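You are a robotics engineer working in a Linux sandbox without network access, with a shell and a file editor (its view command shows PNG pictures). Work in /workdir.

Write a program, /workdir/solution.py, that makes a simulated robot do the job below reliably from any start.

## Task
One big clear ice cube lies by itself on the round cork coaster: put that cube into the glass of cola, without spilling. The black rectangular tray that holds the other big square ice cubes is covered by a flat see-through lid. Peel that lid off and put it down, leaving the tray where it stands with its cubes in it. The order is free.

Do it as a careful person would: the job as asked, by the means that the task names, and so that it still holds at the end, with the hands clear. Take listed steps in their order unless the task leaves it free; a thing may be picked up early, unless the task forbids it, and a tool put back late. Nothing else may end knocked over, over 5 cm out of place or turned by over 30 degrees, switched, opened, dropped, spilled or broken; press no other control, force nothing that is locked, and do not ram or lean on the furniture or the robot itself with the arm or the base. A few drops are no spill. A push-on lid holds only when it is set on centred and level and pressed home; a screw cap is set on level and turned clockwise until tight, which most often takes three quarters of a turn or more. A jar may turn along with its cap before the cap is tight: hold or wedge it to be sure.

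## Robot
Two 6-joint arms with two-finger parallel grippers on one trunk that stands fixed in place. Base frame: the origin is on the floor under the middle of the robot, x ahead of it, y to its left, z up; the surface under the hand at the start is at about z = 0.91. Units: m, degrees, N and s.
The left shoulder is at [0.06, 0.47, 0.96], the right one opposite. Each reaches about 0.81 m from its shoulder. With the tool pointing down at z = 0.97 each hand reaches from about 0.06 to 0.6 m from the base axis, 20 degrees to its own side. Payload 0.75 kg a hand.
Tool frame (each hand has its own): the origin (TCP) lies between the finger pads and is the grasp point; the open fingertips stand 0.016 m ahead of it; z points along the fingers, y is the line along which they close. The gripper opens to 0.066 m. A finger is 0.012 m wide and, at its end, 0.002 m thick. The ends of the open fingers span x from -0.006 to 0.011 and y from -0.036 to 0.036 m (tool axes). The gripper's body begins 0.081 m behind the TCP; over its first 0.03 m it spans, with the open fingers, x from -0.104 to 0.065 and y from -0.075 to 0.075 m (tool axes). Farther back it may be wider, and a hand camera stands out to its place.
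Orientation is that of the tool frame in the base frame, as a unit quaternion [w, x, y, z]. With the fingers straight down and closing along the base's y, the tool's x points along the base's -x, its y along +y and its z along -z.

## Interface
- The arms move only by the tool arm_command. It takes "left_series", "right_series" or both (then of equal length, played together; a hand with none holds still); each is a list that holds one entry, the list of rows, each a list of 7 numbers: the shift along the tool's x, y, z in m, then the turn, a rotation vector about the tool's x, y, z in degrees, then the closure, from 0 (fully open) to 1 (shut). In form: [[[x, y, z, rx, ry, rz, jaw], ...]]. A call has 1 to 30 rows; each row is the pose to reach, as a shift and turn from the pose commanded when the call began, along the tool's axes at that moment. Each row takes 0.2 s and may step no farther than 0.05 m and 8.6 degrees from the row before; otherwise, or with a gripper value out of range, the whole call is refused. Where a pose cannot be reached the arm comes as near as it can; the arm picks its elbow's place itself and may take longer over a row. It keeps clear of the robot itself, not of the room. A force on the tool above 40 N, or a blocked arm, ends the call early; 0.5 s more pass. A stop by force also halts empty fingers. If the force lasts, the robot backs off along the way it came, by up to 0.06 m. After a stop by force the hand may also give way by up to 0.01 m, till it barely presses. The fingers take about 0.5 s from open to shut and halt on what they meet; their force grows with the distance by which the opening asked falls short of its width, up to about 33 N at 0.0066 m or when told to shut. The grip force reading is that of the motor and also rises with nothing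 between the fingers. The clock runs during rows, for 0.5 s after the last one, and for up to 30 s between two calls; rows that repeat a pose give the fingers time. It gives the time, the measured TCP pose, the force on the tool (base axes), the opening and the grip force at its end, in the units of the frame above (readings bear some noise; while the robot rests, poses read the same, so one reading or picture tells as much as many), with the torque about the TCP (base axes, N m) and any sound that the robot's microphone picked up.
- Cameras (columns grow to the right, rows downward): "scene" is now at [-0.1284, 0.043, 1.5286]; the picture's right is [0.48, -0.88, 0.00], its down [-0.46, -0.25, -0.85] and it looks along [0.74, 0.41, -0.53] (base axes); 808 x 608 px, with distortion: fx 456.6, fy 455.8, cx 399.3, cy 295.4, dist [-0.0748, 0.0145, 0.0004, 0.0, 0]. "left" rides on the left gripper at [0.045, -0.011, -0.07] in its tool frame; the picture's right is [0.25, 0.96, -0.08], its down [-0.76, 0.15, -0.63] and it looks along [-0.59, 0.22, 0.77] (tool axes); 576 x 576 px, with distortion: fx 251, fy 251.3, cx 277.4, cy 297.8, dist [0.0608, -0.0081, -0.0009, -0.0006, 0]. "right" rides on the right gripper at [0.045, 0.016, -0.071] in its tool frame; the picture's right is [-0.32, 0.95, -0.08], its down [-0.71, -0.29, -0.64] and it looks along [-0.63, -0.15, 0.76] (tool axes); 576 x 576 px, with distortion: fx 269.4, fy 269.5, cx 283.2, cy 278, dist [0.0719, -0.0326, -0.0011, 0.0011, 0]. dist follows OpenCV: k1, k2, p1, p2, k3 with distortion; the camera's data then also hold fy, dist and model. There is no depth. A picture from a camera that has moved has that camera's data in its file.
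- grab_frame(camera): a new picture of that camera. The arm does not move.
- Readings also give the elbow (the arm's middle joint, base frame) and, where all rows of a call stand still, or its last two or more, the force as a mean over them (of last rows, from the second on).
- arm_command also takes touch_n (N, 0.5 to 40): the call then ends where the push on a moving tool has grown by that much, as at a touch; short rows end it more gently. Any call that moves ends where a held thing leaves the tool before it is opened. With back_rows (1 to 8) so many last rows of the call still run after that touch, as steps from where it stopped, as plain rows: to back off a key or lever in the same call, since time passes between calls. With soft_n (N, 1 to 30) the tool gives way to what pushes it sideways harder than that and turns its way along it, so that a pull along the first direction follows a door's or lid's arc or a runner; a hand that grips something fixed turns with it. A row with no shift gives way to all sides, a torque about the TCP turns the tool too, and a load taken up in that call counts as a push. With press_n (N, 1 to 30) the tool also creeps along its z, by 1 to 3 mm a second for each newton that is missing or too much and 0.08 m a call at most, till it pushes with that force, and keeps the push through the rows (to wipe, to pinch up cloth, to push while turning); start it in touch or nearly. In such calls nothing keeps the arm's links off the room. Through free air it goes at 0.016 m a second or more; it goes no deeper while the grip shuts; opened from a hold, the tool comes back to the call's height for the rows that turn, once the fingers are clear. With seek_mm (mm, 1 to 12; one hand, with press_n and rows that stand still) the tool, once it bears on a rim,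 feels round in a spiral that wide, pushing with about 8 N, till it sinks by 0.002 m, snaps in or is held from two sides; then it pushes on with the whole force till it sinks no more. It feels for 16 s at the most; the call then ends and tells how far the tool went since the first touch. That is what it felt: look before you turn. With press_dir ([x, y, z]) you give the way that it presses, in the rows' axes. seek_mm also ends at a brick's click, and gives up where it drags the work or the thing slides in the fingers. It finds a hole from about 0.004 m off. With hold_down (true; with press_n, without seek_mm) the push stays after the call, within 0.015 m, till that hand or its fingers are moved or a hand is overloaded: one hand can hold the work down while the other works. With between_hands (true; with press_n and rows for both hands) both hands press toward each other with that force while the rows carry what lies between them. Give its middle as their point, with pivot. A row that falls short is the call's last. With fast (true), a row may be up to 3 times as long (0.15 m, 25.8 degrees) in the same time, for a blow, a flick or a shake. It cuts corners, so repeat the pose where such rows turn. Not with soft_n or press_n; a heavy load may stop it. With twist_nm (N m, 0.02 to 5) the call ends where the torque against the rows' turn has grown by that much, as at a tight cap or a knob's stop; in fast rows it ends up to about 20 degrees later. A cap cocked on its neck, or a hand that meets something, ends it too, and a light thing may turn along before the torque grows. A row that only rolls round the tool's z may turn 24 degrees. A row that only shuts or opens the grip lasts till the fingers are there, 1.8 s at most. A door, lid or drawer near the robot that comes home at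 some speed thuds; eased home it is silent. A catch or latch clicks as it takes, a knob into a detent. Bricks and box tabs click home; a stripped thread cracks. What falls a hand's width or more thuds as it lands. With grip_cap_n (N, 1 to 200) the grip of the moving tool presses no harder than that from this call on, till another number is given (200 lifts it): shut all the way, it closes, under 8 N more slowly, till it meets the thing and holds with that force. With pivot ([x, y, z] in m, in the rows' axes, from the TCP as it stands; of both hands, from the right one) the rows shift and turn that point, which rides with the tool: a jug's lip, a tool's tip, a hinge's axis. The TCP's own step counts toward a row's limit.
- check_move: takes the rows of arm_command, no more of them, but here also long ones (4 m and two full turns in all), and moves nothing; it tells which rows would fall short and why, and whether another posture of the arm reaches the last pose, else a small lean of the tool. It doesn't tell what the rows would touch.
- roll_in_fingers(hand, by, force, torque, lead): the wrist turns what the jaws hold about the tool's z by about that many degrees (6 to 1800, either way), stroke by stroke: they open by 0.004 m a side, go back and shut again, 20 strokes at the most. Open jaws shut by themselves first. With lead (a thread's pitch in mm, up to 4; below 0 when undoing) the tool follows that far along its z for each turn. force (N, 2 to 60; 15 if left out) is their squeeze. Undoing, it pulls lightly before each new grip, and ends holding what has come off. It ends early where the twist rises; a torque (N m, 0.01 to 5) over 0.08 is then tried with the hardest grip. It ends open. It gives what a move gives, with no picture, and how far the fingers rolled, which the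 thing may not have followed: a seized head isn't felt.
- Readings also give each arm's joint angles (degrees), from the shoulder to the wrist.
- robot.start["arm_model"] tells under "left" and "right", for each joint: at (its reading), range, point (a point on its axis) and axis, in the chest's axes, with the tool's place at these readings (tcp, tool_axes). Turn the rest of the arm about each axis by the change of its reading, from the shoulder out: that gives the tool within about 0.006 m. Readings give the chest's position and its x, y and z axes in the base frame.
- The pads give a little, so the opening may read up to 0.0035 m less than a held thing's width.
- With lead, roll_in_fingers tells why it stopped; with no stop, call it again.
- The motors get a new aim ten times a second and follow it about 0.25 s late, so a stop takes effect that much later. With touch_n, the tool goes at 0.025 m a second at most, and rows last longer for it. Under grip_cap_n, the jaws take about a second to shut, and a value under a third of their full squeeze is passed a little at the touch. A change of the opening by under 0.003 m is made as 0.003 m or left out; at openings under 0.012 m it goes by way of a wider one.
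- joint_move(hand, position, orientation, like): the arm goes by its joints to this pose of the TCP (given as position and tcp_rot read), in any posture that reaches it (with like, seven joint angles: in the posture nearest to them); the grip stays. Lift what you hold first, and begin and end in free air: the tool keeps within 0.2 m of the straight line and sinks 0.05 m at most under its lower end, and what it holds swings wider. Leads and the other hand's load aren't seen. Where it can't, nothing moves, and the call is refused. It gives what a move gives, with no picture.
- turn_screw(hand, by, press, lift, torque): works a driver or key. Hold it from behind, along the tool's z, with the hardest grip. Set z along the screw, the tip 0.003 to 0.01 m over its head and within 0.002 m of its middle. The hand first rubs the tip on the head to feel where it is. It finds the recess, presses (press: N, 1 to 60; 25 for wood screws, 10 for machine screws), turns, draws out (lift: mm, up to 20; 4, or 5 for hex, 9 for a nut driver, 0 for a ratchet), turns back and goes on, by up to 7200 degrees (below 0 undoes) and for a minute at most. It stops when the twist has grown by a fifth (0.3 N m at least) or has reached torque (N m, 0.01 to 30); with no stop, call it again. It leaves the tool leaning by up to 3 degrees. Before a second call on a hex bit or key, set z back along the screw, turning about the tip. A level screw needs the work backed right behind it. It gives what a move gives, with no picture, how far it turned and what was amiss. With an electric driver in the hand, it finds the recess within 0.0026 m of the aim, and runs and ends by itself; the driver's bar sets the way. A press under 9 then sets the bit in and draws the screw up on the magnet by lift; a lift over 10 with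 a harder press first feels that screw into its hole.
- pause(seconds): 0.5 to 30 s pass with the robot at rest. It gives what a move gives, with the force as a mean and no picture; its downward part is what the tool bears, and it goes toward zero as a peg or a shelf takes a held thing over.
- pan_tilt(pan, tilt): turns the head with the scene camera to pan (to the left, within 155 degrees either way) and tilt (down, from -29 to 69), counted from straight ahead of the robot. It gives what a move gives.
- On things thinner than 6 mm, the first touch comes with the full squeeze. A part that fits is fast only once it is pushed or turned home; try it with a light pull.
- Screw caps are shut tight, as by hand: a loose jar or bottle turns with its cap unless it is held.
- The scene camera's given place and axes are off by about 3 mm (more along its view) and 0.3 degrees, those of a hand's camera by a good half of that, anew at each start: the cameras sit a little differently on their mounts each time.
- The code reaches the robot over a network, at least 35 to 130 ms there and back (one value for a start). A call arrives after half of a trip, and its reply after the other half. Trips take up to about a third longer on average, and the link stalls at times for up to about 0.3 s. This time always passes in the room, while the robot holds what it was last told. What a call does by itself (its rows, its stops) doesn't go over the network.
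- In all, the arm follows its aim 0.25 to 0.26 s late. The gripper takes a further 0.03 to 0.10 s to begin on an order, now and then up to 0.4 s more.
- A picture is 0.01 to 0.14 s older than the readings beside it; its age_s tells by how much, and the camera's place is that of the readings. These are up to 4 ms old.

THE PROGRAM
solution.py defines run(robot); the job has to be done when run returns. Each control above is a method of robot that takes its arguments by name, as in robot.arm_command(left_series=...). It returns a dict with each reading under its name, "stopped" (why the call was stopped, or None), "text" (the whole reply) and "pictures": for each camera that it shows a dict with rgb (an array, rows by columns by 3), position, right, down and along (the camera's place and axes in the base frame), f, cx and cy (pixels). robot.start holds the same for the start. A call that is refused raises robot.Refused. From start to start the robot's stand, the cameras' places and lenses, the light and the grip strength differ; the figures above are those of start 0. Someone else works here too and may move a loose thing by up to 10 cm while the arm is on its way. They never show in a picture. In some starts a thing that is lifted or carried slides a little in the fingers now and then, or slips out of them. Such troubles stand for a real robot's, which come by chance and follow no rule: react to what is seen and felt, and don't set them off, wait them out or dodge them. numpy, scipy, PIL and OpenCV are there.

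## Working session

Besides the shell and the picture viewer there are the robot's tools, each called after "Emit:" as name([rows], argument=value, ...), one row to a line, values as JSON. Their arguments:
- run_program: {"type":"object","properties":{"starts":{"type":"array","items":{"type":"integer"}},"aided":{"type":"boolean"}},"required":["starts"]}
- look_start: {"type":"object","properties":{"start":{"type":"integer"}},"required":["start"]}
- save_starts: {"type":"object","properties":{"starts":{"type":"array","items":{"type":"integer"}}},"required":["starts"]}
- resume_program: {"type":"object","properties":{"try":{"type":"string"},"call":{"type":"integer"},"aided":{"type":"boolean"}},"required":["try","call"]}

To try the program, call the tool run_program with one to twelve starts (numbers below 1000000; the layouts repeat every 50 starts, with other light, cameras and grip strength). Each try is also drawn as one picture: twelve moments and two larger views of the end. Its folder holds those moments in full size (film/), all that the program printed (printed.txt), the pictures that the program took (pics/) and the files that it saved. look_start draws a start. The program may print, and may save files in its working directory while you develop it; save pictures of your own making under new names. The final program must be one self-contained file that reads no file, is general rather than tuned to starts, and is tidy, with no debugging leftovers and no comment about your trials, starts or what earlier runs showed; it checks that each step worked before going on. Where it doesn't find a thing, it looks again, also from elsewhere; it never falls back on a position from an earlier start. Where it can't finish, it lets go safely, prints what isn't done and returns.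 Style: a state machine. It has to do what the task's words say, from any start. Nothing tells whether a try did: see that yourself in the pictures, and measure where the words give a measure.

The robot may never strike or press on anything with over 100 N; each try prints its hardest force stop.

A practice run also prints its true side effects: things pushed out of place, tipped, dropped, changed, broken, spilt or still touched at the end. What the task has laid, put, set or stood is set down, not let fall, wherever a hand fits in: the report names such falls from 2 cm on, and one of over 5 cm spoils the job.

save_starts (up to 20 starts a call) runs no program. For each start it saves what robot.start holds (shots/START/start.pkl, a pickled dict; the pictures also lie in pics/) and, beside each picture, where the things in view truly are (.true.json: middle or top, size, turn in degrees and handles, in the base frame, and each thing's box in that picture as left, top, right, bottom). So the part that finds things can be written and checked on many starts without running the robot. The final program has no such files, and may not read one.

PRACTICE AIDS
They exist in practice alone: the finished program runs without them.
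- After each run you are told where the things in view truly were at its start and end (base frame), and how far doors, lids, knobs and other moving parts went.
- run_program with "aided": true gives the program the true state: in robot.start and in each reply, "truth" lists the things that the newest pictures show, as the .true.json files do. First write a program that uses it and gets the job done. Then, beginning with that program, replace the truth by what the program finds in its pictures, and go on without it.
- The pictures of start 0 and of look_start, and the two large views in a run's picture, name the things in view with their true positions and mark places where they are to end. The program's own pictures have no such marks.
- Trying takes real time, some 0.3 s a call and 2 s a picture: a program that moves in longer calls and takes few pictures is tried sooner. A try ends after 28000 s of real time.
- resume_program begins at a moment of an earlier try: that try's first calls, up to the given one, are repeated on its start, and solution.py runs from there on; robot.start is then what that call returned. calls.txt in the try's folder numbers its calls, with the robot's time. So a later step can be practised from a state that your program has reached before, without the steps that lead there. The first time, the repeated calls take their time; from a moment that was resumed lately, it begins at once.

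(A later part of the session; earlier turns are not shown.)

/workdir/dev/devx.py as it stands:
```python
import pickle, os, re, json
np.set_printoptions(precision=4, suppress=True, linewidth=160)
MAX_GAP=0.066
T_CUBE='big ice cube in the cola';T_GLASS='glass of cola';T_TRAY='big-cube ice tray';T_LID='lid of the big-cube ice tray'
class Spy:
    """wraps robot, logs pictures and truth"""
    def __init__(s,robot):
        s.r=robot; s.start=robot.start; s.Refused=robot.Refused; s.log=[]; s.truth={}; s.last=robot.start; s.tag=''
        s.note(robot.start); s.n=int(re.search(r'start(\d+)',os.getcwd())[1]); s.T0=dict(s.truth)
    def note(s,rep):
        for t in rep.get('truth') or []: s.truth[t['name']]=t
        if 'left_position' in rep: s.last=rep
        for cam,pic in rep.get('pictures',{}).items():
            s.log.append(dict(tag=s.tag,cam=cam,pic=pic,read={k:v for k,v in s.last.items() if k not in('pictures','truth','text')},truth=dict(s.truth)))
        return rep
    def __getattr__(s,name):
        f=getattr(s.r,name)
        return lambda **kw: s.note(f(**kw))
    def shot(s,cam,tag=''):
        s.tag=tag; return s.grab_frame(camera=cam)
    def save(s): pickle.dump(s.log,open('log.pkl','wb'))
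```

```bash
cd /workdir && ls && ls dev src && cat dev/base.py && cat dev/final.sh dev/b.sh dev/ver.py
```

```text
dev
pics
runs
shots
solution.py
src
start0
summ.py
dev:
arm1.py
b.sh
base.py
cam0.py
crop.py
cube0.py
devx.py
e1.py
e10.py
e11.py
e12.py
e13.py
e14.py
e15.py
e16.py
e17.py
e18.py
e19.py
e2.py
e20.py
e21.py
e22.py
e3.py
e4.py
e5.py
e6.py
e7.py
e8.py
e9.py
final.sh
final_v4.py
full.py
glass0.py
kin0.py
lib0.py
lidx.py
mont.py
p.py
r1.py
r2.py
s2.sh
s4.sh
side.py
sm.py
src_v1
src_v2
src_v3
src_v4
st622.py
t1.py
t10.py
t11.py
t12.py
t13.out
t13.py
t14.py
t15.py
t16.py
t17.py
t18.py
t19.py
t2.py
t20.py
t21.py
t22.py
t23.py
t24.py
t25.py
t26.py
t27.py
t28.py
t29.py
t3.py
t30.py
t31.py
t32.py
t33.py
t34.py
t35.py
t36.py
t4.py
t5.py
t6.py
t7.py
t8.py
t9.py
tray0.py
u1.py
u10.py
u11.py
u12.py
u13.py
u14.py
u15.py
u2.py
u3.py
u4.py
u5.py
u6.py
u7.py
u8.py
u9.py
ver.py
x1.py
x10.py
x11.py
x11h.py
x12.py
x13.py
x14.py
x15.py
x2.py
x3.py
x4.py
x5.py
x6.py
x6h.py
x7.py
x7h.py
x8.py
x9.py
xx.sh

src:
00_head.py
05_const.py
10_geom.py
20_arm.py
30_view.py
40_things.py
50_bench.py
60_job.py
import sys,pickle,json,glob,time
for f in sorted(glob.glob('/workdir/src/*.py')): exec(compile(open(f).read(),f,'exec'))
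np.set_printoptions(precision=4, suppress=True, linewidth=170)
sys.path.insert(0,'/workdir/dev')
from mont import mont,lab
T_CUBE='big ice cube in the cola';T_GLASS='glass of cola';T_TRAY='big-cube ice tray';T_LID='lid of the big-cube ice tray'
def shot(n):
    st=pickle.load(open(f'/workdir/shots/{n}/start.pkl','rb')); T={}
    for c in('left','right','scene'):
        for t in json.load(open(f'/workdir/shots/{n}/pics/000_{c}.true.json'))['things']: T[t['name']]=t
    return st,T
class Fake:
    def __init__(s,st): s.start=st
def mkview(e):
    if e['cam']=='scene': return View(e['pic'])
    r=e['read']; h=e['cam']; w,x,y,z=r[h+'_tcp_rot']
    return View(e['pic'],Pose(r[h+'_position'],Rotation.from_quat([x,y,z,w]).as_matrix()),r[h+'_finger_gap'])
def logs(pat,tags=None):
    for p in sorted(sum((glob.glob(f'/workdir/runs/{q}/log.pkl') for q in pat.split(',')),[])):
        for i,e in enumerate(pickle.load(open(p,'rb'))):
            if tags is None or e['tag'] in tags.split(','): yield p.split('/')[-2].replace('_start','/')+f':{i}',e
def tpose(t,top=True): return Pose(vec(*t['centre'][:2],t['foot_top_z'][int(top)]),rot_z(t['yaw']))
def overlay(v,sets,size=440,pad=1.25,gamma=.7,mask=False):
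    px=[v.project(P) for P,_ in sets]; a=px[0]; a=np.clip(a.real,0,v.rgb.shape[1])+1j*np.clip(a.imag,0,v.rgb.shape[0])
    c=(a.real.max()+a.real.min())/2+1j*(a.imag.max()+a.imag.min())/2; w=max(np.ptp(a.real),np.ptp(a.imag),20)*pad; k=size/w; o=c-w/2*(1+1j)
    rgb=255*(v.rgb/255)**gamma
    if mask: rgb[...,2]+=(1-v.free)*60
    im=cv2.warpAffine(rgb.clip(0,255).astype(np.uint8),np.array([[k,0,-k*o.real],[0,k,-k*o.imag]]),(size,size),flags=cv2.INTER_CUBIC)
    for a,(_,col) in zip(px,sets):
        if col is None: continue
        for p in (a-o)*k*16: cv2.circle(im,(int(p.real),int(p.imag)),10,col,-1,cv2.LINE_AA,4)
    return im
def pts(shape,pose,v): return np.concatenate([pose@c.points for c in shape(pose.inv()@v.pose.p)])
fm=lambda v,k=1000:' '.join(f'{x*k:5.1f}' for x in np.ravel(v))
Z='/workdir/pics/z.png'
def cubepts(P,v): return np.concatenate([P@np.linspace(a,b,16) for a,b in cube_outline(P.inv()@v.pose.p)])
cd /workdir; cat src/*.py > solution.py; python3 - <<'P'
import ast,re,collections
s=open('solution.py').read(); t=ast.parse(s)
print(len(s.splitlines()),'lines; long:',[i+1 for i,l in enumerate(s.splitlines()) if len(l)>120],'trailing:',[i+1 for i,l in enumerate(s.splitlines()) if l!=l.rstrip()])
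W=collections.Counter(re.findall(r'\w+',s)); states={m.lower() for m in re.findall(r'(\w+) = auto',s)}
names=[n.name for n in ast.walk(t) if isinstance(n,(ast.FunctionDef,ast.ClassDef))]+[a.asname or a.name for n in ast.walk(t) if isinstance(n,(ast.Import,ast.ImportFrom)) for a in n.names]+[n.id for n in ast.walk(t) if isinstance(n,ast.Name) and isinstance(n.ctx,ast.Store)]+[n.attr for n in ast.walk(t) if isinstance(n,ast.Attribute) and isinstance(n.ctx,ast.Store)]
print('used once:',sorted({n for n in names if W[n]<2 and n not in states}))
print('states without method:',[x for x in states if f'def {x}(' not in s])
print('suspect:',re.findall(r'open\(|pickle|truth|imwrite|os\.|Spy',s))
import solution
P
cd /workdir; cat src/00_head.py dev/devx.py src/05_const.py src/[1-9]*.py dev/full.py ${1:+dev/$1} > solution.py
# montage of the glass check (last left picture before the second head view) and the tray check of each try
import sys,glob,cv2,numpy as np
rows=[]
D=[d for p in sys.argv[1].split(',') for d in sorted(glob.glob(f'/workdir/runs/{p}*'))]
for d in D:
    F=sorted(glob.glob(d+'/pics/*.png')); N=[f.split('/')[-1] for f in F]
    i=next(i for i in range(len(F)) if all('left' in n for n in N[i:i+12]))
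    j=next(j for j in range(i,len(F)) if 'left' not in N[j])
    ims=[]
    for f,crop in ((F[j-1],(130,450,110,430)),([f for f in F if 'left' in f][-1],(0,330,40,370))):
        im=cv2.imread(f)[crop[0]:crop[1],crop[2]:crop[3]]; im=cv2.resize((255*(im/255)**.75).astype(np.uint8),(220,220),interpolation=cv2.INTER_AREA)
        cv2.putText(im,d.split('start')[1]+':'+f.split('/')[-1][:3],(3,14),0,.5,(0,255,255),1); ims.append(im)
    rows.append(np.hstack(ims))
while len(rows)%3: rows.append(rows[0]*0)
cv2.imwrite('/workdir/pics/z.png',np.vstack([np.hstack(rows[k:k+3]) for k in range(0,len(rows),3)]))
```

```bash
cd /workdir && cat src/00_head.py src/05_const.py src/10_geom.py src/20_arm.py src/30_view.py
```

```text
"""Puts the ice cube from the coaster into the cola and peels the lid off the ice tray."""
import itertools
import time
from collections import namedtuple
from contextlib import contextmanager, suppress
from enum import Enum, auto
from functools import cached_property

import cv2
import numpy as np
from scipy import ndimage
from scipy.spatial.transform import Rotation


COUNTER_GUESS = 0.91  # until the cameras have measured it
SAFE_HEIGHT = 0.115   # over the counter
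MAX_GAP = 0.066
NARROW = 0.012        # the gap with which the fingertips press on the cube
FINGERTIP = 0.016     # ahead of the TCP
CUBE = 0.0405
CUBE_AHEAD = 0.019    # the middle of the held cube, ahead of the TCP
SHEET = 0.0036        # the widest gap on the flat of the lid
LIP = 0.006           # and on its lip

# One finger from its inner face outward, and the rest of the hand, in the tool's frame.
FINGER_HULL = np.array([(x * side, y, z) for side in (-1, 1) for x, y, z in [
    (0.008, -0.002, 0.018), (0.008, 0.005, 0.018), (0.028, -0.002, -0.055), (0.028, 0.028, -0.055)]])
HAND_POINTS = np.array([(x, y * side, z) for side in (-1, 0, 1) for x, y, z in [
    (0.0, 0.036, 0.012), (0.015, 0.05, -0.03), (-0.015, 0.05, -0.03), (0.03, 0.07, -0.07), (-0.03, 0.07, -0.07),
    (0.035, 0.078, -0.1), (-0.035, 0.078, -0.1), (0.062, 0.035, -0.07), (0.066, 0.035, -0.1),
    (-0.104, 0.035, -0.085), (-0.1, 0.035, -0.13), (0.04, 0.04, -0.17), (-0.04, 0.04, -0.17)]])

# ---------------------------------------------------------------- geometry

UP = np.array([0.0, 0.0, 1.0])
SIDES = np.array([[1.0, 0, 0], [0, 1, 0], [-1, 0, 0], [0, -1, 0]])


def vec(*values):
    return np.array(values, float)


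def unit(v):
    return v / (np.linalg.norm(v, axis=-1, keepdims=True) + 1e-12)


def turn(rotvec):
    """Rotation matrix of a rotation vector in radians."""
    return cv2.Rodrigues(np.array(rotvec, float).reshape(3, 1))[0]


def rotvec_of(matrix):
    return Rotation.from_matrix(matrix).as_rotvec()


def rot_z(degrees):
    return turn([0, 0, np.radians(degrees)])


def orthonormal(matrix):
    u, _, vt = np.linalg.svd(np.array(matrix, float))
    return u @ vt


def heading(v):
    return float(np.degrees(np.arctan2(v[1], v[0])))


def wrap(angle, period):
    return (angle + period / 2) % period - period / 2


def ramp(values, low, high):
    return np.clip((values - low) / (high - low), 0, 1)


def tool_axes(yaw, lean=0.0, roll=0.0):
    """Fingers down, then rolled about themselves, then swung out by lean toward the heading yaw."""
    return rot_z(yaw) @ turn([0, -np.radians(lean), 0]) @ np.diag([-1.0, 1.0, -1.0]) @ rot_z(roll)


class Pose:
    """A rigid placement; a @ b places b, a pose or points, in the frame a."""

    def __init__(self, p=(0, 0, 0), R=None):
        self.p = np.array(p, float)
        self.R = np.eye(3) if R is None else R

    def __matmul__(self, other):
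        if isinstance(other, Pose):
            return Pose(self.p + self.R @ other.p, self.R @ other.R)
        return np.asarray(other, float) @ self.R.T + self.p

    def inv(self):
        return Pose(-self.R.T @ self.p, self.R.T)

    def shifted(self, by):
        return Pose(self.p + by, self.R)

    def levelled(self, z):
        return Pose([*self.p[:2], z], rot_z(heading(self.R[:, 0])))

    def toward(self, other, share):
        return Pose(self.p + share * (other.p - self.p), turn(share * rotvec_of(other.R @ self.R.T)) @ self.R)

    def distance(self, other):
        """Metres and degrees between two poses."""
        return np.linalg.norm(other.p - self.p), np.degrees(np.linalg.norm(rotvec_of(other.R @ self.R.T)))


# ---------------------------------------------------------------- the arm

class Setback(Exception):
    """A step did not work."""


class DeadEnd(Setback):
    """A thing is not where it was looked for, or the hand has no way there."""


class Chain:
    """Kinematics of one arm, from the robot's own model."""

    def __init__(self, start, hand):
        model = start["arm_model"][hand]
        chest = Pose(start["chest position"], np.array(start["chest axes"], float).T)
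        self.joints = [i for i, (low, high) in enumerate(model["range"]) if high > low]
        self.rest = np.radians(model["at"])[self.joints]
        self.limits = np.radians(model["range"])[self.joints]
        self.points = chest @ np.array(model["point"])[self.joints]
        self.axes = unit(np.array(model["axis"])[self.joints] @ chest.R.T)
        self.tool = chest @ Pose(model["tcp"], orthonormal(np.array(model["tool_axes"]).T))
        self.shoulder = self.points[1]

    def frames(self, q):
        """The tool's pose and each joint's point and axis."""
        link, points, axes = Pose(), [], []
        for axis, point, angle in zip(self.axes, self.points, q - self.rest):
            points.append(link @ point)
            axes.append(link.R @ axis)
            R = turn(axis * angle)
            link = link @ Pose(point - R @ point, R)
        return link @ self.tool, np.array(points), np.array(axes)

    def pose(self, q):
        return self.frames(q)[0]

    def solve(self, goal, q, margin=4.0):
        """Joint angles near q that reach the goal with some degrees to spare, or None."""
        q = np.array(q, float)
        for _ in range(40):
            tool, points, axes = self.frames(q)
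            miss = np.r_[goal.p - tool.p, rotvec_of(goal.R @ tool.R.T)]
            if np.abs(miss).max() < 2e-5:
                room = np.minimum(q - self.limits[:, 0], self.limits[:, 1] - q)
                return q if np.degrees(room.min()) >= margin else None
            J = np.r_[np.cross(axes, tool.p - points).T, axes.T]
            step = np.linalg.solve(J.T @ J + 1e-6 * np.eye(6), J.T @ miss)
            q += step * min(1.0, 0.4 / np.abs(step).max())
        return None

    def posture(self, goal, elbow=28.0):
        """Joint angles that reach the goal with the wrist bent down and the elbow by that many degrees, or None."""
        wrist = goal @ (self.tool.inv() @ self.points[4])
        q = np.radians([heading(wrist - self.shoulder) * self.axes[0, 2], 30, 70, 0, 50, 0])
        twist = self.pose(q).R.T @ goal.R
        q[5] = np.arctan2(twist[1, 0] - twist[0, 1], twist[0, 0] + twist[1, 1]) * (self.axes[5] @ self.tool.R[:, 2])
        q = self.solve(goal, q)
        fits = q is not None and np.degrees(q[2]) >= elbow and np.degrees(q[4]) >= 6 and abs(q[3]) < 2.2
        return q if fits else None


class Arm:
    """Moves one hand along straight lines, leading each joint by its sag and friction."""

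    def __init__(self, robot, hand):
        self.robot, self.hand = robot, hand
        self.chain = Chain(robot.start, hand)
        self.reading = robot.start
        self.opening = min(self.gap, MAX_GAP)
        self.forget_commands()

    @property
    def pose(self):
        w, x, y, z = self.reading[self.hand + "_tcp_rot"]
        return Pose(self.reading[self.hand + "_position"], Rotation.from_quat([x, y, z, w]).as_matrix())

    @property
    def gap(self):
        return self.reading[self.hand + "_finger_gap"]

    @property
    def angles(self):
        coarse = np.radians(self.reading[self.hand + "_joint angles"])[self.chain.joints]
        fine = self.chain.solve(self.pose, coarse, margin=-5)
        return fine if fine is not None and np.abs(fine - coarse).max() < 0.02 else coarse

    @property
    def aim(self):
        return self.chain.pose(self.q)

    def forget_commands(self):
        self.q = self.angles
        self.slack = np.zeros(6)
        self.commanded = self.chain.pose(self.q + self.lead(self.q, self.slack))

    def lead(self, q, slack):
        """How far the command has to be ahead of the joints; slack is -1..1 within their friction."""
        points = self.chain.frames(q)[1]
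        load = (points[2] - points[1]) @ unit((points[4] - points[1]) * [1, 1, 0])
        sag = vec(0, -0.82 - 3.3 * load, -0.45, 0, 0, 0)
        friction = vec(0.15, 0.8 + 2.2 * load, 0.42, 0.13, 0.22, 0.15)
        return np.radians(sag + friction * slack)

    def plan(self, goals, step=0.025, q=None):
        """Joint angles row by row through the goals, or None where the arm cannot follow."""
        q = self.q if q is None else q
        here, path = self.chain.pose(q), []
        for goal in goals:
            metres, degrees = here.distance(goal)
            count = int(max(1, np.ceil(metres / step), np.ceil(degrees / 5)))
            for i in range(1, count + 1):
                nxt = self.chain.solve(here.toward(goal, i / count), q)
                if nxt is None or np.abs(nxt - q).max() > 1.0:
                    return None
                parts = int(max(1, np.ceil(np.abs(nxt - q).max() / 0.14)))
                path += [q + (nxt - q) * k / parts for k in range(1, parts + 1)]
                q = nxt
            here = goal
        return path

    def follow(self, path, opening=None, rest=2, **options):
        """Runs a path of joint angles; opening is one gap or one for each row."""
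        gaps = np.broadcast_to(self.opening if opening is None else opening, len(path))
        path, gaps = list(path) + [path[-1]] * rest, list(gaps) + [gaps[-1]] * rest
        rows, last = [], self.commanded
        for i, q in enumerate(path):
            ahead = path[min(i + 1, len(path) - 1)] - self.q
            self.slack = np.clip(self.slack + np.degrees(ahead) / 0.2, -1, 1)
            self.q = q
            pose = self.chain.pose(q + self.lead(q, self.slack))
            metres, degrees = last.distance(pose)
            parts = int(max(1, np.ceil(metres / 0.048), np.ceil(degrees / 7.5)))
            rows += [(last.toward(pose, k / parts), gaps[i]) for k in range(1, parts + 1)]
            last = pose
        while rows:
            count = min(30, len(rows))
            while count > 1 and max(self.commanded.distance(pose)[1] for pose, _ in rows[:count]) > 80:
                count -= 1
            self.send(rows[:count], **options)
            rows = rows[count:]

    def send(self, rows, **options):
        origin, series = self.commanded.inv(), []
        for pose, gap in rows:
            step = origin @ pose
            closure = np.clip(1 - gap / MAX_GAP, 0, 1)
            series.append([float(v) for v in (*step.p, *np.degrees(rotvec_of(step.R)), closure)])
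        self.reading = self.robot.arm_command(**{self.hand + "_series": [series]}, **options)
        self.commanded, self.opening = rows[-1]
        metres, degrees = self.pose.distance(self.commanded)
        if self.reading["stopped"] or metres > 0.07 or degrees > 12:
            self.forget_commands()
            raise Setback(f"the {self.hand} arm was stopped: {self.reading['stopped'] or 'it fell short'}")

    def move(self, *goals, step=0.025, **options):
        path = self.plan(goals, step)
        if path is None:
            raise Setback(f"the {self.hand} arm cannot reach {goals[-1].p.round(3)}")
        self.follow(path, **options)

    def swing(self, *postures, step=0.08, **options):
        """Goes through the postures by the joints, easing in and out."""
        corners = np.array([self.q, *postures])
        way = np.r_[0, np.cumsum(np.abs(np.diff(corners, axis=0)).max(axis=1) + 1e-9)]
        marks = way[-1] * (1 - np.cos(np.linspace(0, np.pi, int(1.4 * way[-1] / step) + 4)[1:])) / 2
        self.follow(np.transpose([np.interp(marks, way, joint) for joint in corners.T]), **options)

    def take_hold(self):
        """Commands the arm to where it is, so that the commanded pose is known exactly."""
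        for _ in range(3):
            self.forget_commands()
            x, y, z, w = Rotation.from_matrix(self.commanded.R).as_quat().tolist()
            self.reading = self.robot.joint_move(
                hand=self.hand, position=self.commanded.p.tolist(), orientation=[w, x, y, z],
                like=[float(angle) for angle in self.reading[self.hand + "_joint angles"]])
            self.q = self.angles
            if not self.reading["stopped"]:
                break

    @contextmanager
    def past_stops(self):
        """Where a stop is to be expected, takes hold again and goes on."""
        try:
            yield
        except Setback:
            self.take_hold()

    def lift_off(self, height):
        """Stops pushing down and leads the command up in small steps until the hand has truly risen that far."""
        floor = self.pose.p[2]
        self.q, self.slack = self.angles, np.zeros(6)
        with self.past_stops():
            self.follow([self.q], rest=0)
        for _ in range(12):
            if self.pose.p[2] - floor > height:
                break
            with self.past_stops():
                self.send([(self.commanded.shifted(0.002 * UP), self.opening)])
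        self.q = self.angles

    def grip(self, opening, rows=4, **options):
        self.send([(self.commanded, opening)] * rows, **options)

    def wait(self, seconds):
        self.reading = self.robot.pause(seconds=seconds)

    def look(self):
        return View(self.robot.grab_frame(camera=self.hand)["pictures"][self.hand], self.pose, self.gap)


# ---------------------------------------------------------------- pictures

def blur(image, sigma):
    return cv2.GaussianBlur(image, (0, 0), sigma)


def gradient(image, sigma):
    """The gradient as complex numbers, x + iy."""
    smooth = blur(image, sigma)
    return (cv2.Scharr(smooth, cv2.CV_32F, 1, 0) + 1j * cv2.Scharr(smooth, cv2.CV_32F, 0, 1)) / 32


def rising_edges(image, noise):
    """Gradients measured against their surroundings."""
    g = gradient(image, 0.8)
    return g / np.sqrt(4 * blur(np.abs(g) ** 2, 5) + noise ** 2)


class View:
    """One picture with its camera; pixels are complex numbers, column + i * row."""

    def __init__(self, picture, hand=None, gap=0.0):
        self.rgb = np.asarray(picture["rgb"], np.float32)
        axes = np.array([picture[name] for name in ("right", "down", "along")]).T
        self.pose = Pose(picture["position"], orthonormal(axes))
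        self.focal = picture["f"], picture.get("fy", picture["f"])
        self.centre = picture["cx"] + 1j * picture["cy"]
        self.dist = picture.get("dist", np.zeros(5))
        self.hand = hand
        self.free = np.ones(self.rgb.shape[:2], np.float32)
        if hand is not None:
            for side in (-1, 1):
                corners = hand @ ((FINGER_HULL + [0, gap / 2, 0]) * [1, side, 1])
                pixels = self.project(corners, distort=False)
                cv2.fillConvexPoly(self.free, cv2.convexHull(np.int32(np.c_[pixels.real, pixels.imag])), 0)

    def project(self, points, distort=True):
        local = (np.asarray(points) - self.pose.p) @ self.pose.R
        depth = np.maximum(local[..., 2], 2e-3)
        x, y = local[..., 0] / depth, local[..., 1] / depth
        if distort:
            k1, k2, p1, p2, k3 = self.dist
            x, y = np.clip(x, -3, 3), np.clip(y, -3, 3)
            r2 = np.minimum(x * x + y * y, 2.5)
            radial = 1 + r2 * (k1 + r2 * (k2 + r2 * k3))
            x, y = (x * radial + 2 * p1 * x * y + p2 * (r2 + 2 * x * x),
                    y * radial + 2 * p2 * x * y + p1 * (r2 + 2 * y * y))
        return self.centre + x * self.focal[0] + 1j * y * self.focal[1]

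    def sample(self, image, pixels):
        """The image at a table of pixels; zero outside the picture."""
        if np.iscomplexobj(image):
            return self.sample(image.real, pixels) + 1j * self.sample(image.imag, pixels)
        return cv2.remap(np.float32(image), np.float32(pixels.real), np.float32(pixels.imag), cv2.INTER_LINEAR)

    @cached_property
    def balanced(self):
        """Logarithms of the colours, without the cast and the exposure of the mostly grey room."""
        logs = np.log(self.rgb + 12)
        light = logs.mean(axis=2)
        middling = (self.free > 0) & (light > np.log(55)) & (light < np.log(200))
        if middling.sum() < 1000:
            middling = self.free > 0
        return logs - np.median((logs - light[..., None])[middling], axis=0) - np.median(light[middling])

    @cached_property
    def light(self):
        return self.balanced.mean(axis=2)

    @cached_property
    def warmth(self):
        return self.balanced[..., 0] - self.balanced[..., 2]

    @cached_property
    def light_edges(self):
        return rising_edges(self.light, 0.03)

    @cached_property
    def cork_edges(self):
        return rising_edges(self.light + np.minimum(self.warmth, 0.3), 0.08)

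    @cached_property
    def cola_edges(self):
        return rising_edges(np.minimum(self.warmth, 0.4) - self.light, 0.06)

    @cached_property
    def faint_edges(self):
        """Squared gradients, alike for steps and thin lines of either sign; bold edges are played down."""
        slope = gradient(self.light, 0.4)
        lines = sum(gradient(np.float32(part), 0.1) ** 2 for part in (slope.real, slope.imag))
        pink = self.balanced @ np.float32([0.75, -1, 0.25])
        squared = slope ** 2 + 0.7 * lines + 3 * gradient(self.warmth, 0.7) ** 2 + 80 * gradient(pink, 1.8) ** 2
        bold = blur(np.abs(gradient(self.light, 1.5)) ** 2, 1.5) / 0.1 ** 2
        return squared / (0.6 * np.abs(squared) + 0.6 * blur(np.abs(squared), 3) + 0.004 ** 2) / (1 + bold ** 2)


class Contour:
    """Points along an outline, each with a step along it and one to the side on which the edge rises."""

    def __init__(self, edges, points, along, rising, weight=1.0):
        self.edges, self.weight = edges, weight
        self.points, self.along, self.rising = np.broadcast_arrays(points, along, rising)

    def trace(self, view, pose, offsets):
        """Points, their normals in the picture, edge strength and visibility at offsets along these, weights."""
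        points = pose @ self.points
        pixels = view.project(points)
        normals = 1j * (view.project(pose @ (self.points + 1e-4 * self.along)) - pixels)
        rising = view.project(pose @ (self.points + 1e-4 * self.rising)) - pixels
        normals *= np.where((rising * normals.conj()).real < 0, -1, 1) / (np.abs(normals) + 1e-12)
        table = pixels[:, None] + normals[:, None] * offsets
        order = 2 if self.edges == "faint_edges" else 1
        strength = (view.sample(getattr(view, self.edges), table) * normals.conj()[:, None] ** order).real
        return points, normals, strength, view.sample(view.free, table), np.full(len(points), self.weight)


def fit(view, shape, guess, frame, shift, swing):
    """The pose near the guess at which the shape's contours best follow the edges, and how well they do.

    shift (m) and swing (degrees) are the doubts about the guess along and about the frame's axes.
    """
    random = np.random.default_rng(0)
    doubt = np.r_[np.broadcast_to(shift, 3), np.radians(np.broadcast_to(swing, 3))]

    def moved(change):
        return frame @ Pose(change[:3] * doubt[:3], turn(change[3:] * doubt[3:])) @ frame.inv() @ guess

    def traced(pose, offsets):
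        parts = [contour.trace(view, pose, offsets) for contour in shape(pose.inv() @ view.pose.p)]
        return [np.concatenate(column) for column in zip(*parts)]

    change = np.zeros(6)
    for reach in (60, 14, 5):
        offsets = np.linspace(-reach, reach, 121)
        points, normals, strength, seen, weights = traced(moved(change), offsets)
        motions = [*frame.R.T] + [np.cross(axis, points - frame.p) for axis in frame.R.T]
        slopes = np.array([((view.project(points + 1e-4 * m) - view.project(points)) * normals.conj()).real
                           for m in motions]) * doubt[:, None] / 1e-4
        used = seen[:, 60] > 0
        if used.sum() < 20:
            return guess, 0.0
        slopes, gains = slopes[:, used], (strength * seen * weights[:, None])[used] / weights[used].sum()
        metric = slopes @ slopes.T / used.sum()
        mean, spread = change, np.linalg.inv(np.eye(6) + metric / (reach / 3) ** 2)
        for _ in range(12):
            width = 0.22 * np.sqrt(np.trace(metric @ spread)) * 60 / reach
            table = ndimage.gaussian_filter1d(ndimage.maximum_filter1d(gains, 1 + 2 * int(width)), width + 0.3)
            trials = random.multivariate_normal(mean, spread, 1500)
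            columns = np.clip(np.rint((trials - change) @ slopes * 60 / reach + 60).astype(int), 0, 120)
            scores = table[np.arange(len(table)), columns].sum(axis=1) - 0.003 * (trials ** 2).sum(axis=1)
            best = trials[np.argsort(scores)[-100:]]
            mean, spread = best.mean(axis=0), 0.8 * np.cov(best.T) + 0.2 * spread
        change = mean
    _, _, strength, seen, weights = traced(moved(change), np.zeros(1))
    return moved(change), float(weights @ (strength * seen)[:, 0] / max(weights @ seen[:, 0], 0.7 * weights.sum()))
```

```bash
cd /workdir && cat src/40_things.py src/50_bench.py
```

```text
class Plan:
    """A patch of a level plane, seen through a view as if from above."""

    def __init__(self, view, middle, reach, step=0.003):
        self.view, self.step = view, step
        ticks = np.arange(-reach, reach + 1e-6, step)
        grid = np.stack(np.meshgrid(ticks, ticks, [0.0], indexing="ij"), axis=-1)[:, :, 0]
        self.points = middle @ grid
        self.inside = np.linalg.norm(grid, axis=-1) <= reach
        self.pixels = view.project(self.points)
        self.seen = view.sample(view.free, self.pixels)

    def of(self, image):
        return self.view.sample(image, self.pixels) * self.seen

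    def ring_mean(self, values, inner, outer):
        ticks = np.arange(-int(outer / self.step), int(outer / self.step) + 1) * self.step
        radii = np.hypot(*np.meshgrid(ticks, ticks))
        kernel = np.float32((radii >= inner) & (radii <= outer))
        kernel /= kernel.sum()
        return cv2.filter2D(values, -1, kernel) / np.maximum(cv2.filter2D(self.seen, -1, kernel), 0.7)

    def peaks(self, values, least, count):
        """The highest separate peaks, as (height, place)."""
        tops = (values == ndimage.maximum_filter(values, int(0.05 / self.step))) & (values > least) & self.inside
        return sorted(zip(values[tops], self.points[tops]), key=lambda peak: -peak[0])[:count]

    def spots(self, evidence, radius, least=0.12, count=3):
        """Places where a disc stands out from its surroundings."""
        values = self.of(blur(evidence, 1))
        contrast = self.ring_mean(values, 0, radius) - self.ring_mean(values, 1.2 * radius, 1.7 * radius)
        return [place for _, place in self.peaks(contrast, least, count)]


# ---------------------------------------------------------------- the things

def segment(edges, start, end, rising, weight):
    count = int(np.linalg.norm(end - start) / 0.004) + 2
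    return Contour(edges, np.linspace(start, end, count), unit(end - start), rising, weight)


def side(edges, centre, normal, half, rising, weight):
    """One side of a level rectangle, without its corners."""
    along = np.cross(UP, normal)
    middle, length = centre + normal * half, np.abs(along * half).max() - 0.006
    return segment(edges, middle - length * along, middle + length * along, rising, weight)


def circle(edges, radius, z=0.0, weight=1.0, angles=np.arange(0, 360, 3)):
    out = np.c_[np.cos(np.radians(angles)), np.sin(np.radians(angles)), 0 * angles]
    return Contour(edges, radius * out + z * UP, np.cross(UP, out), -out, weight)


class Thing:
    """Something that stands on the counter. Its frame lies in the middle of its top; pose is None while unknown."""
    name, height, radius, twist, pose = "", 0.0, 0.0, 0.01, None
    score, least_score, sure_score = 0.0, 0.5, 0.6

    def match(self, view, guesses, doubt=0.008):
        """The best of the fits that begin at the guesses, or None if it is poor."""
        tilt = 0.2 if view.hand is None else 3.0
        fits = [fit(view, self.shape, guess, Pose((view.hand or guess).p), doubt, (tilt, tilt, self.twist))
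                for guess in guesses]
        pose, self.score = max(fits, key=lambda found: found[1], default=(None, 0.0))
        return pose if self.score >= self.least_score else None

    def outside(self, local):
        return np.hypot(local[..., 0], local[..., 1]) - self.radius

    def clearance(self, points):
        if self.pose is None:
            return np.inf
        local = self.pose.inv() @ points
        return np.maximum(self.outside(local), local[..., 2]).min()


class Coaster(Thing):
    name, height, radius = "coaster", 0.006, 0.048
    least_score, sure_score = 0.65, 0.75

    def shape(self, eye):
        return [circle("cork_edges", self.radius)]

    def guesses(self, view, near, reach):
        """Looks for warm discs, and for plain bright ones, since overexposed cork has no colour."""
        cork = ramp(blur(view.warmth, 1.5), 0.1, 0.3) * ramp(blur(view.light, 1.5), -0.3, 0.1)
        glare = ramp(view.rgb[..., 0], 220, 250)
        plan = Plan(view, Pose(near + self.height * UP), reach)
        return [Pose(place) for evidence in (cork, glare) for place in plan.spots(evidence, self.radius)]


class Glass(Thing):
    name, height, radius = "glass of cola", 0.092, 0.0412
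    least_score, sure_score = 0.35, 0.55
    level, iced_level = -0.040, -0.020  # of the cola, from the rim

    def outside(self, local):
        """The glass is given a wider berth than other things."""
        return super().outside(local) - 0.012

    def shape(self, eye):
        half = np.arange(-90, 90, 3) + heading(eye)
        cola = circle("cola_edges", 0.0355, self.level, 1.5, half + 180)
        if np.linalg.norm(eye) > 0.25:
            return [cola, circle("cola_edges", 0.033, -0.073, 1.5, half), circle("faint_edges", self.radius)]
        return [cola, circle("faint_edges", self.radius), circle("faint_edges", self.radius - 0.004, weight=0.5)]

    def guesses(self, view, near, reach):
        cola = ramp(blur(view.warmth, 1.5), 0.03, 0.25) * ramp(-view.light, 0.1, 0.6)
        plan = Plan(view, Pose(near + self.height / 2 * UP), reach)
        return [Pose(place + self.height / 2 * UP) for place in plan.spots(cola, 0.036)]

    def waves(self, views, pose):
        """The share of the glass's inside that changes between views from one place."""
        plan = Plan(views[0], pose @ Pose([0, 0, self.iced_level]), self.radius, 0.001)
        shots = np.array([plan.of(blur(view.light, 2))[plan.inside & (plan.seen > 0.99)] for view in views])
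        exposures = np.median(shots - shots[0], axis=1, keepdims=True)
        return np.mean(np.ptp(shots - exposures, axis=0) > 0.15)

    def ice_shown(self, view, pose):
        """How much paler the middle of the cola is than its border, seen from above."""
        def paleness(radii):
            points = np.array([circle("", radius, self.iced_level).points for radius in radii])
            return view.sample(view.light - view.warmth, view.project(pose @ points))

        return np.percentile(paleness((0.004, 0.008, 0.012)), 35) - np.percentile(paleness((0.027, 0.03)), 20)


Inspection = namedtuple("Inspection", "blackness cubes place")


class Tray(Thing):
    """Its x axis runs along its length, away from the robot."""
    name, height, twist = "ice tray", 0.051, 3.0
    least_score, sure_score = 0.4, 0.5
    half, foot = vec(0.0845, 0.058, 0), vec(0.0779, 0.0516, 0)
    cells = [vec(0.052 * i, 0.051 * j, 0) for i in (-1, 0, 1) for j in (-0.5, 0.5)]

    def outside(self, local):
        return (np.abs(local) - self.half)[..., :2].max(axis=-1)

    def match(self, view, guesses, doubt=0.008):
        """A middling fit may lie one cell aside, so its neighbours are tried too."""
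        pose = super().match(view, guesses, doubt)
        if pose is None or self.score > self.sure_score + 0.1:
            return pose
        return super().match(view, [pose] + [pose @ Pose(0.0515 * way) for way in SIDES], min(doubt, 0.008))

    def inspect(self, view, pose):
        """How black the chinks round each cube are, which the lid turns grey, the number of cubes and the place."""
        plans = [Plan(view, pose @ Pose(cell), 0.025, 0.001) for cell in self.cells]
        cells = [plan.of(blur(view.light, 0.5)) for plan in plans]
        blackness = np.median(cells) - np.percentile(cells, 2, axis=(1, 2))
        return Inspection(blackness, np.sum(np.median(cells, axis=(1, 2)) > np.median(cells) - 0.6), pose.p)

    def faces(self, eye, normal):
        return eye @ normal > abs(normal @ self.half) + 0.2 * eye[2]

    def walls(self, eye):
        """The upper edges and the ends of the black walls."""
        contours = [side("light_edges", -0.0045 * UP, normal, self.half, UP, 2)
                    for normal in SIDES if self.faces(eye, normal)]
        for signs in SIDES + np.cross(UP, SIDES):
            if np.count_nonzero(signs * eye > self.foot) == 1:
                corner = signs * (self.foot - 0.004)
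                out = unit(np.cross(UP, eye - corner))
                out *= np.sign(out @ signs)
                low, high = corner + 0.004 * out - 0.049 * UP, corner + 0.0046 * out - 0.016 * UP
                contours.append(segment("light_edges", low, high, out, 3))
        return contours

    def shape(self, eye):
        contours = self.walls(eye)
        for normal in SIDES:
            if self.faces(eye, normal):
                contours.append(side("light_edges", -self.height * UP, normal, self.foot, normal, 2))
            else:
                contours.append(side("faint_edges", 0.0005 * UP, normal, self.half, normal, 0.7))
            for cell in self.cells:
                half, z = (0.0259, 0.0) if (eye - cell) @ normal > 0.0259 else (0.0228, -0.0046)
                weight = 0.1 + ramp(unit(eye - cell)[2], 0.2, 0.6)
                contours.append(side("light_edges", cell + z * UP, normal, half, -normal, weight))
        return contours

    def guesses(self, view, near, reach):
        """Looks for a grid of light cells between dark walls; one cell may be empty."""
        peaks, light = [], blur(view.light, 0.6)

        def at(values, x, y, _=0):
            return np.roll(values, (-round(x / plan.step), -round(y / plan.step)), axis=(0, 1))

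        for yaw in range(-90, 90, 6):
            plan = Plan(view, Pose(near + (self.height - 0.003) * UP, rot_z(yaw)), reach + 0.09)
            top = plan.of(light)
            across = cv2.erode(cv2.blur(top, (11, 1)), np.ones((3, 1)))
            along = cv2.erode(cv2.blur(top, (1, 11)), np.ones((1, 3)))
            walls = np.max([[at(across, d, 0), at(along, 0, d)] for d in (-0.026, 0.026)], axis=(0, 1))
            cell = np.tanh(3 * (cv2.blur(top, (9, 9)) - walls)) * (cv2.blur(plan.seen, (19, 19)) > 0.99)
            cells = np.array([at(cell, *offset) for offset in self.cells])
            grid = (cells.sum(axis=0) - cells.min(axis=0)) / (len(cells) - 1)
            peaks += [(height, Pose(place + 0.003 * UP, rot_z(yaw))) for height, place in plan.peaks(grid, 0.25, 2)]
        return [pose for _, pose in sorted(peaks, key=lambda peak: -peak[0])[:3]]


def cube_outline(eye, rounding=0.006):
    """The straight pieces of the cube's outline about its middle, as pairs of points."""
    core, pieces = CUBE / 2 - rounding - 0.0003, []
    for k, first, second in itertools.product(range(3), (-1, 1), (-1, 1)):
        along, a, b = np.eye(3)[k], first * np.eye(3)[k - 1], second * np.eye(3)[k - 2]
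        if (eye @ a > CUBE / 2) != (eye @ b > CUBE / 2):
            out = unit(np.cross(along, eye - core * (a + b)))
            middle = core * (a + b) + rounding * out * np.sign(out @ (a + b))
            pieces.append((middle - core * along, middle + core * along))
    return pieces


class StrayCube(Thing):
    """The cube off its coaster, on a face or on one of its blunt edges. Its frame lies in its middle."""
    name, height, twist = "ice cube", CUBE / 2, 10.0
    least_score, sure_score = 0.48, 0.58

    def shape(self, eye):
        return [segment("light_edges", *ends, -sum(ends), 1) for ends in cube_outline(eye)]

    def guesses(self, view, near, reach):
        places = Plan(view, Pose(near + self.height * UP), 0.6 * reach).spots(view.light.clip(-0.7), CUBE / 2, 0.05)
        turns = [rot_z(yaw) for yaw in range(0, 90, 30)]
        turns += [rot_z(yaw) @ turn([np.pi / 4, 0, 0]) for yaw in range(0, 180, 30)]
        return [Pose(place, R) for place in places for R in turns]


def held_cube(view, expected):
    """The middle of the held cube in the tool's frame, from the edge that it turns to the camera."""
    def sharpness(middle):
        cube = view.hand @ Pose(middle, expected.R)
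        ends = min(cube_outline(cube.inv() @ view.pose.p), key=lambda piece: view.project(cube @ piece).imag.sum())
        return segment("light_edges", *ends, -sum(ends), 1).trace(view, cube, np.zeros(1))[2].mean()

    middle = max((expected.p + [x, 0, 0] for x in np.arange(-0.01, 0.01, 0.0004)), key=sharpness)
    return middle if sharpness(middle) > 0.5 else expected.p


class CubeVotes:
    """Adds up, over several pictures, how well the cube's faint outline shows at each place and turn on the cork."""
    yaws, reach, step = np.arange(0, 90, 5), 0.036, 0.0015

    def __init__(self):
        ticks = np.arange(-self.reach, self.reach + 1e-6, self.step)
        places = np.stack(np.meshgrid(ticks, ticks, [CUBE / 2]), axis=-1).reshape(-1, 3)
        self.places = places[np.hypot(places[:, 0], places[:, 1]) <= self.reach]
        self.total, self.count = np.zeros((len(self.yaws), len(self.places))), 0

    def add(self, view, surface):
        pixels = 0.25 * self.step * view.focal[0] / np.linalg.norm(surface.p - view.pose.p)
        edges = view.faint_edges * view.free
        edges = blur(edges.real, pixels) + 1j * blur(edges.imag, pixels)
        eye = surface.inv() @ view.pose.p - CUBE / 2 * UP
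        for row, R in zip(self.total, map(rot_z, self.yaws)):
            doubts, weights = [], []
            for piece in cube_outline(eye @ R):
                start, end = (view.project(surface @ (self.places + R @ point)) for point in piece)
                line = view.sample(edges, np.linspace(start, end, 20, axis=1)).mean(axis=1)
                doubts.append(np.exp(4 * (line * np.exp(-2j * np.angle(end - start))).real))
                weights.append(np.sqrt(np.abs(end - start)) + 1e-6)
            row -= np.log(np.average(doubts, axis=0, weights=weights)) / 4
        self.count += 1

    def best(self):
        """The cube's likeliest pose on the surface, its score, and its lead over any other pose."""
        scores = self.total / self.count
        k, i = np.unravel_index(scores.argmax(), scores.shape)
        others = ((np.linalg.norm(self.places - self.places[i], axis=1) > 0.008)
                  | (np.abs(wrap(self.yaws - self.yaws[k], 90)) > 12)[:, None])
        return Pose(self.places[i], rot_z(self.yaws[k])), scores[k, i], scores[k, i] - scores[others].max()


# ---------------------------------------------------------------- the workplace

class Bench:
    """What is known of the counter, and the ways to look and move over it. The left arm works, the right watches."""

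    def __init__(self, robot):
        self.robot = robot
        self.arm, self.watcher = Arm(robot, "left"), Arm(robot, "right")
        self.things = self.tray, self.glass, self.coaster = Tray(), Glass(), Coaster()
        self.counter = COUNTER_GUESS
        self.overviews = []

    def foot(self, point):
        return vec(*point[:2], self.counter)

    @property
    def middle(self):
        return self.foot(self.arm.chain.shoulder + vec(0.4, -0.15, 0))

    def bearing(self, point):
        return heading(point - self.arm.chain.shoulder)

    def clearance(self, points, ignore=None):
        return min(thing.clearance(points) for thing in self.things if thing is not ignore)

    def room(self, hands, ignore=None):
        return self.clearance(np.concatenate([hand @ HAND_POINTS for hand in hands]), ignore)

    def head_view(self):
        return View(self.robot.grab_frame(camera="scene")["pictures"]["scene"])

    def overview(self):
        self.park(self.arm)
        self.overviews.append(self.head_view())
        return self.overviews[-1]

    def outlooks(self):
        """One view of the counter after another."""
        yield self.overview()
        yield self.arm.look()
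        pan, tilt = self.robot.start["head pan, tilt"]
        for turned in (pan - 20, pan + 20):
            self.robot.pan_tilt(pan=turned, tilt=42)
            view = self.head_view()
            self.robot.pan_tilt(pan=pan, tilt=tilt)
            yield view
        for bearing in [self.bearing(thing.pose.p) for thing in self.things if thing.pose] + [-20, -45]:
            self.park(self.arm, bearing, 20)
            yield self.arm.look()
            yield self.head_view()

    def survey(self, *needed):
        """Looks from one place after another until all things are known and the needed ones are seen anew."""
        unseen = list(self.things)
        for view in self.outlooks():
            unseen = [thing for thing in unseen if not self.spot(thing, view)]
            if all(thing.pose and thing not in needed for thing in unseen):
                return
        for thing in needed:
            if thing.pose is None:
                raise Setback(f"the {thing.name} is nowhere to be seen")

    def spot(self, thing, view):
        """Looks for a thing all over a distant view. The tray's size tells the height of the counter."""
        pose = thing.match(view, thing.guesses(view, self.middle, 0.6), 0.025)
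        if pose is None or thing.score < thing.sure_score - 0.03:
            return False
        if thing is self.tray and view.hand is None and abs(pose.p[2] - thing.height - COUNTER_GUESS) < 0.025:
            self.counter = pose.p[2] - thing.height
        scale = (self.counter + thing.height - view.pose.p[2]) / (pose.p[2] - view.pose.p[2])
        if abs(scale - 1) > 0.15:
            return False
        if thing is self.coaster and view.hand is None:
            thing.radius *= scale
        thing.pose = Pose(view.pose.p + scale * (pose.p - view.pose.p), pose.R).levelled(self.counter + thing.height)
        return True

    def sight(self, thing, guess=None):
        """A close view and the thing's pose in it. That pose shares the errors of the hand's readings."""
        view = self.arm.look()
        pose = guess and thing.match(view, [guess])
        if not pose or thing.score < thing.sure_score:
            around = thing.guesses(view, thing.pose.p - thing.height * UP, 0.14)
            pose = thing.match(view, [pose or thing.pose] + around)
        if not pose:
            raise DeadEnd(f"the {thing.name} is not where it seemed to be")
        if np.linalg.norm(pose.p - thing.pose.p) > 0.035:
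            thing.pose = pose.levelled(thing.pose.p[2])
        return view, pose

    def newcomers(self):
        """Where cube-sized things have turned up since the first overview, about the way from coaster to glass."""
        view, first = self.overview(), self.overviews[0]
        change = np.minimum(np.abs(blur(view.light - first.light - np.median(view.light - first.light), 1.5)), 0.3)
        way, places = np.linspace(self.coaster.pose.p, self.glass.pose.p, 10), []
        for place in Plan(view, Pose(self.middle + CUBE / 2 * UP), 0.6).spots(change, 0.6 * CUBE, 0.015, 30):
            ray = view.pose.p - place
            on_tray = place + self.tray.height * ray / ray[2]
            if self.tray.clearance(self.foot(on_tray)) < 0:
                places.append(on_tray)
            if np.linalg.norm(way - place, axis=1).min() < 0.18 and self.clearance(place, self.coaster) > -0.015:
                places.append(place)
        return places

    def bare_share(self, points, views):
        """The share of a table of points that any of the views shows as plain grey counter."""
        bare = [view.sample((view.light > -0.9) & (np.abs(view.warmth) < 0.3), view.project(points)) for view in views]
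        return np.max(bare, axis=0).mean()

    def easiest(self, options, route, ignore=None):
        """Of (cost, choice) pairs the best choice whose route the hand can follow, clear of the things."""
        least, best = np.inf, None
        for cost, choice in sorted(options, key=lambda option: option[0]):
            if cost >= least:
                break
            poses = route(choice)
            room = self.room(poses, ignore)
            if room < 0.005:
                continue
            postures = list(itertools.takewhile(lambda q: q is not None, map(self.arm.chain.posture, poses)))
            if len(postures) == len(poses):
                cost += 3 * max(0, 48 - np.degrees(min(q[2] for q in postures))) + 1000 * max(0, 0.025 - room)
                if cost < least:
                    least, best = cost, choice
        if best is None:
            raise DeadEnd("the hand has no way to get there")
        return best

    def travel(self, arm, goal, hanging=0.03, **options):
        """Goes to the goal by the joints, with the shoulder raised so that the hand passes over everything."""
        end = arm.chain.posture(goal)
        if end is None:
            raise Setback(f"the {arm.hand} arm cannot reach {goal.p.round(3)}")

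        def raised(q):
            while q[1] > arm.chain.limits[1, 0]:
                pose = arm.chain.pose(q)
                if min((pose @ HAND_POINTS)[:, 2].min(), pose.p[2] - hanging) > self.counter + SAFE_HEIGHT:
                    break
                q = q - vec(0, 0.01, 0, 0, 0, 0)
            return q

        arm.swing(*map(raised, np.linspace(arm.q, end, 5)), end, **options)

    def shift_to(self, goal):
        """Moves the working hand straight to a goal nearby where there is room, and over the top otherwise."""
        here = self.arm.aim
        room = self.room([here.toward(goal, share) for share in np.linspace(0, 1, 12)], self.coaster)
        if here.distance(goal)[0] < 0.1 and room > 0.015 and self.arm.plan([goal]):
            self.arm.move(goal, opening=MAX_GAP)
        else:
            self.travel(self.arm, goal, opening=MAX_GAP)

    def park(self, arm, bearing=0.0, lean=0.0):
        """Folds an arm up over the counter, out of the way of the other one and of the head camera."""
        place = arm.chain.shoulder + rot_z(bearing) @ vec(0.22 + 0.003 * lean, 0, 0.2)
        self.travel(arm, Pose(place, tool_axes(bearing, lean)))


class TrayWatch:
    """The right hand's camera, posted beside the tray to tell when it slides or one end leaves the counter."""

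    def __init__(self, bench):
        self.arm, self.tray = bench.watcher, bench.tray
        self.resting, self.slide = None, 0.0
        tray = self.tray.pose
        for place in np.linspace(tray @ vec(-0.03, -0.23, 0.15), self.arm.chain.shoulder + vec(0.25, 0, 0.2), 25):
            post = Pose(place, tool_axes(heading(tray.p - place), 38))
            if self.arm.chain.posture(post, elbow=45) is not None:
                bench.travel(self.arm, post)
                break

    def follow(self, view, flat):
        return fit(view, self.tray.walls, flat, flat, (0.01, 0.003, 0.004), (0.2, 4, 0.5))[0]

    def note_rest(self):
        view = self.arm.look()
        pose = self.tray.match(view, [self.tray.pose], 0.012)
        self.resting, self.slide = pose and self.follow(view, pose), 0.0

    def pitch(self):
        """Degrees by which the near end has risen, or None where the tray is out of sight."""
        if self.resting is None:
            return None
        change = self.resting.inv() @ self.follow(self.arm.look(), self.resting @ Pose([self.slide, 0, 0]))
        self.slide = change.p[0]
        return np.degrees(rotvec_of(change.R)[1])
```

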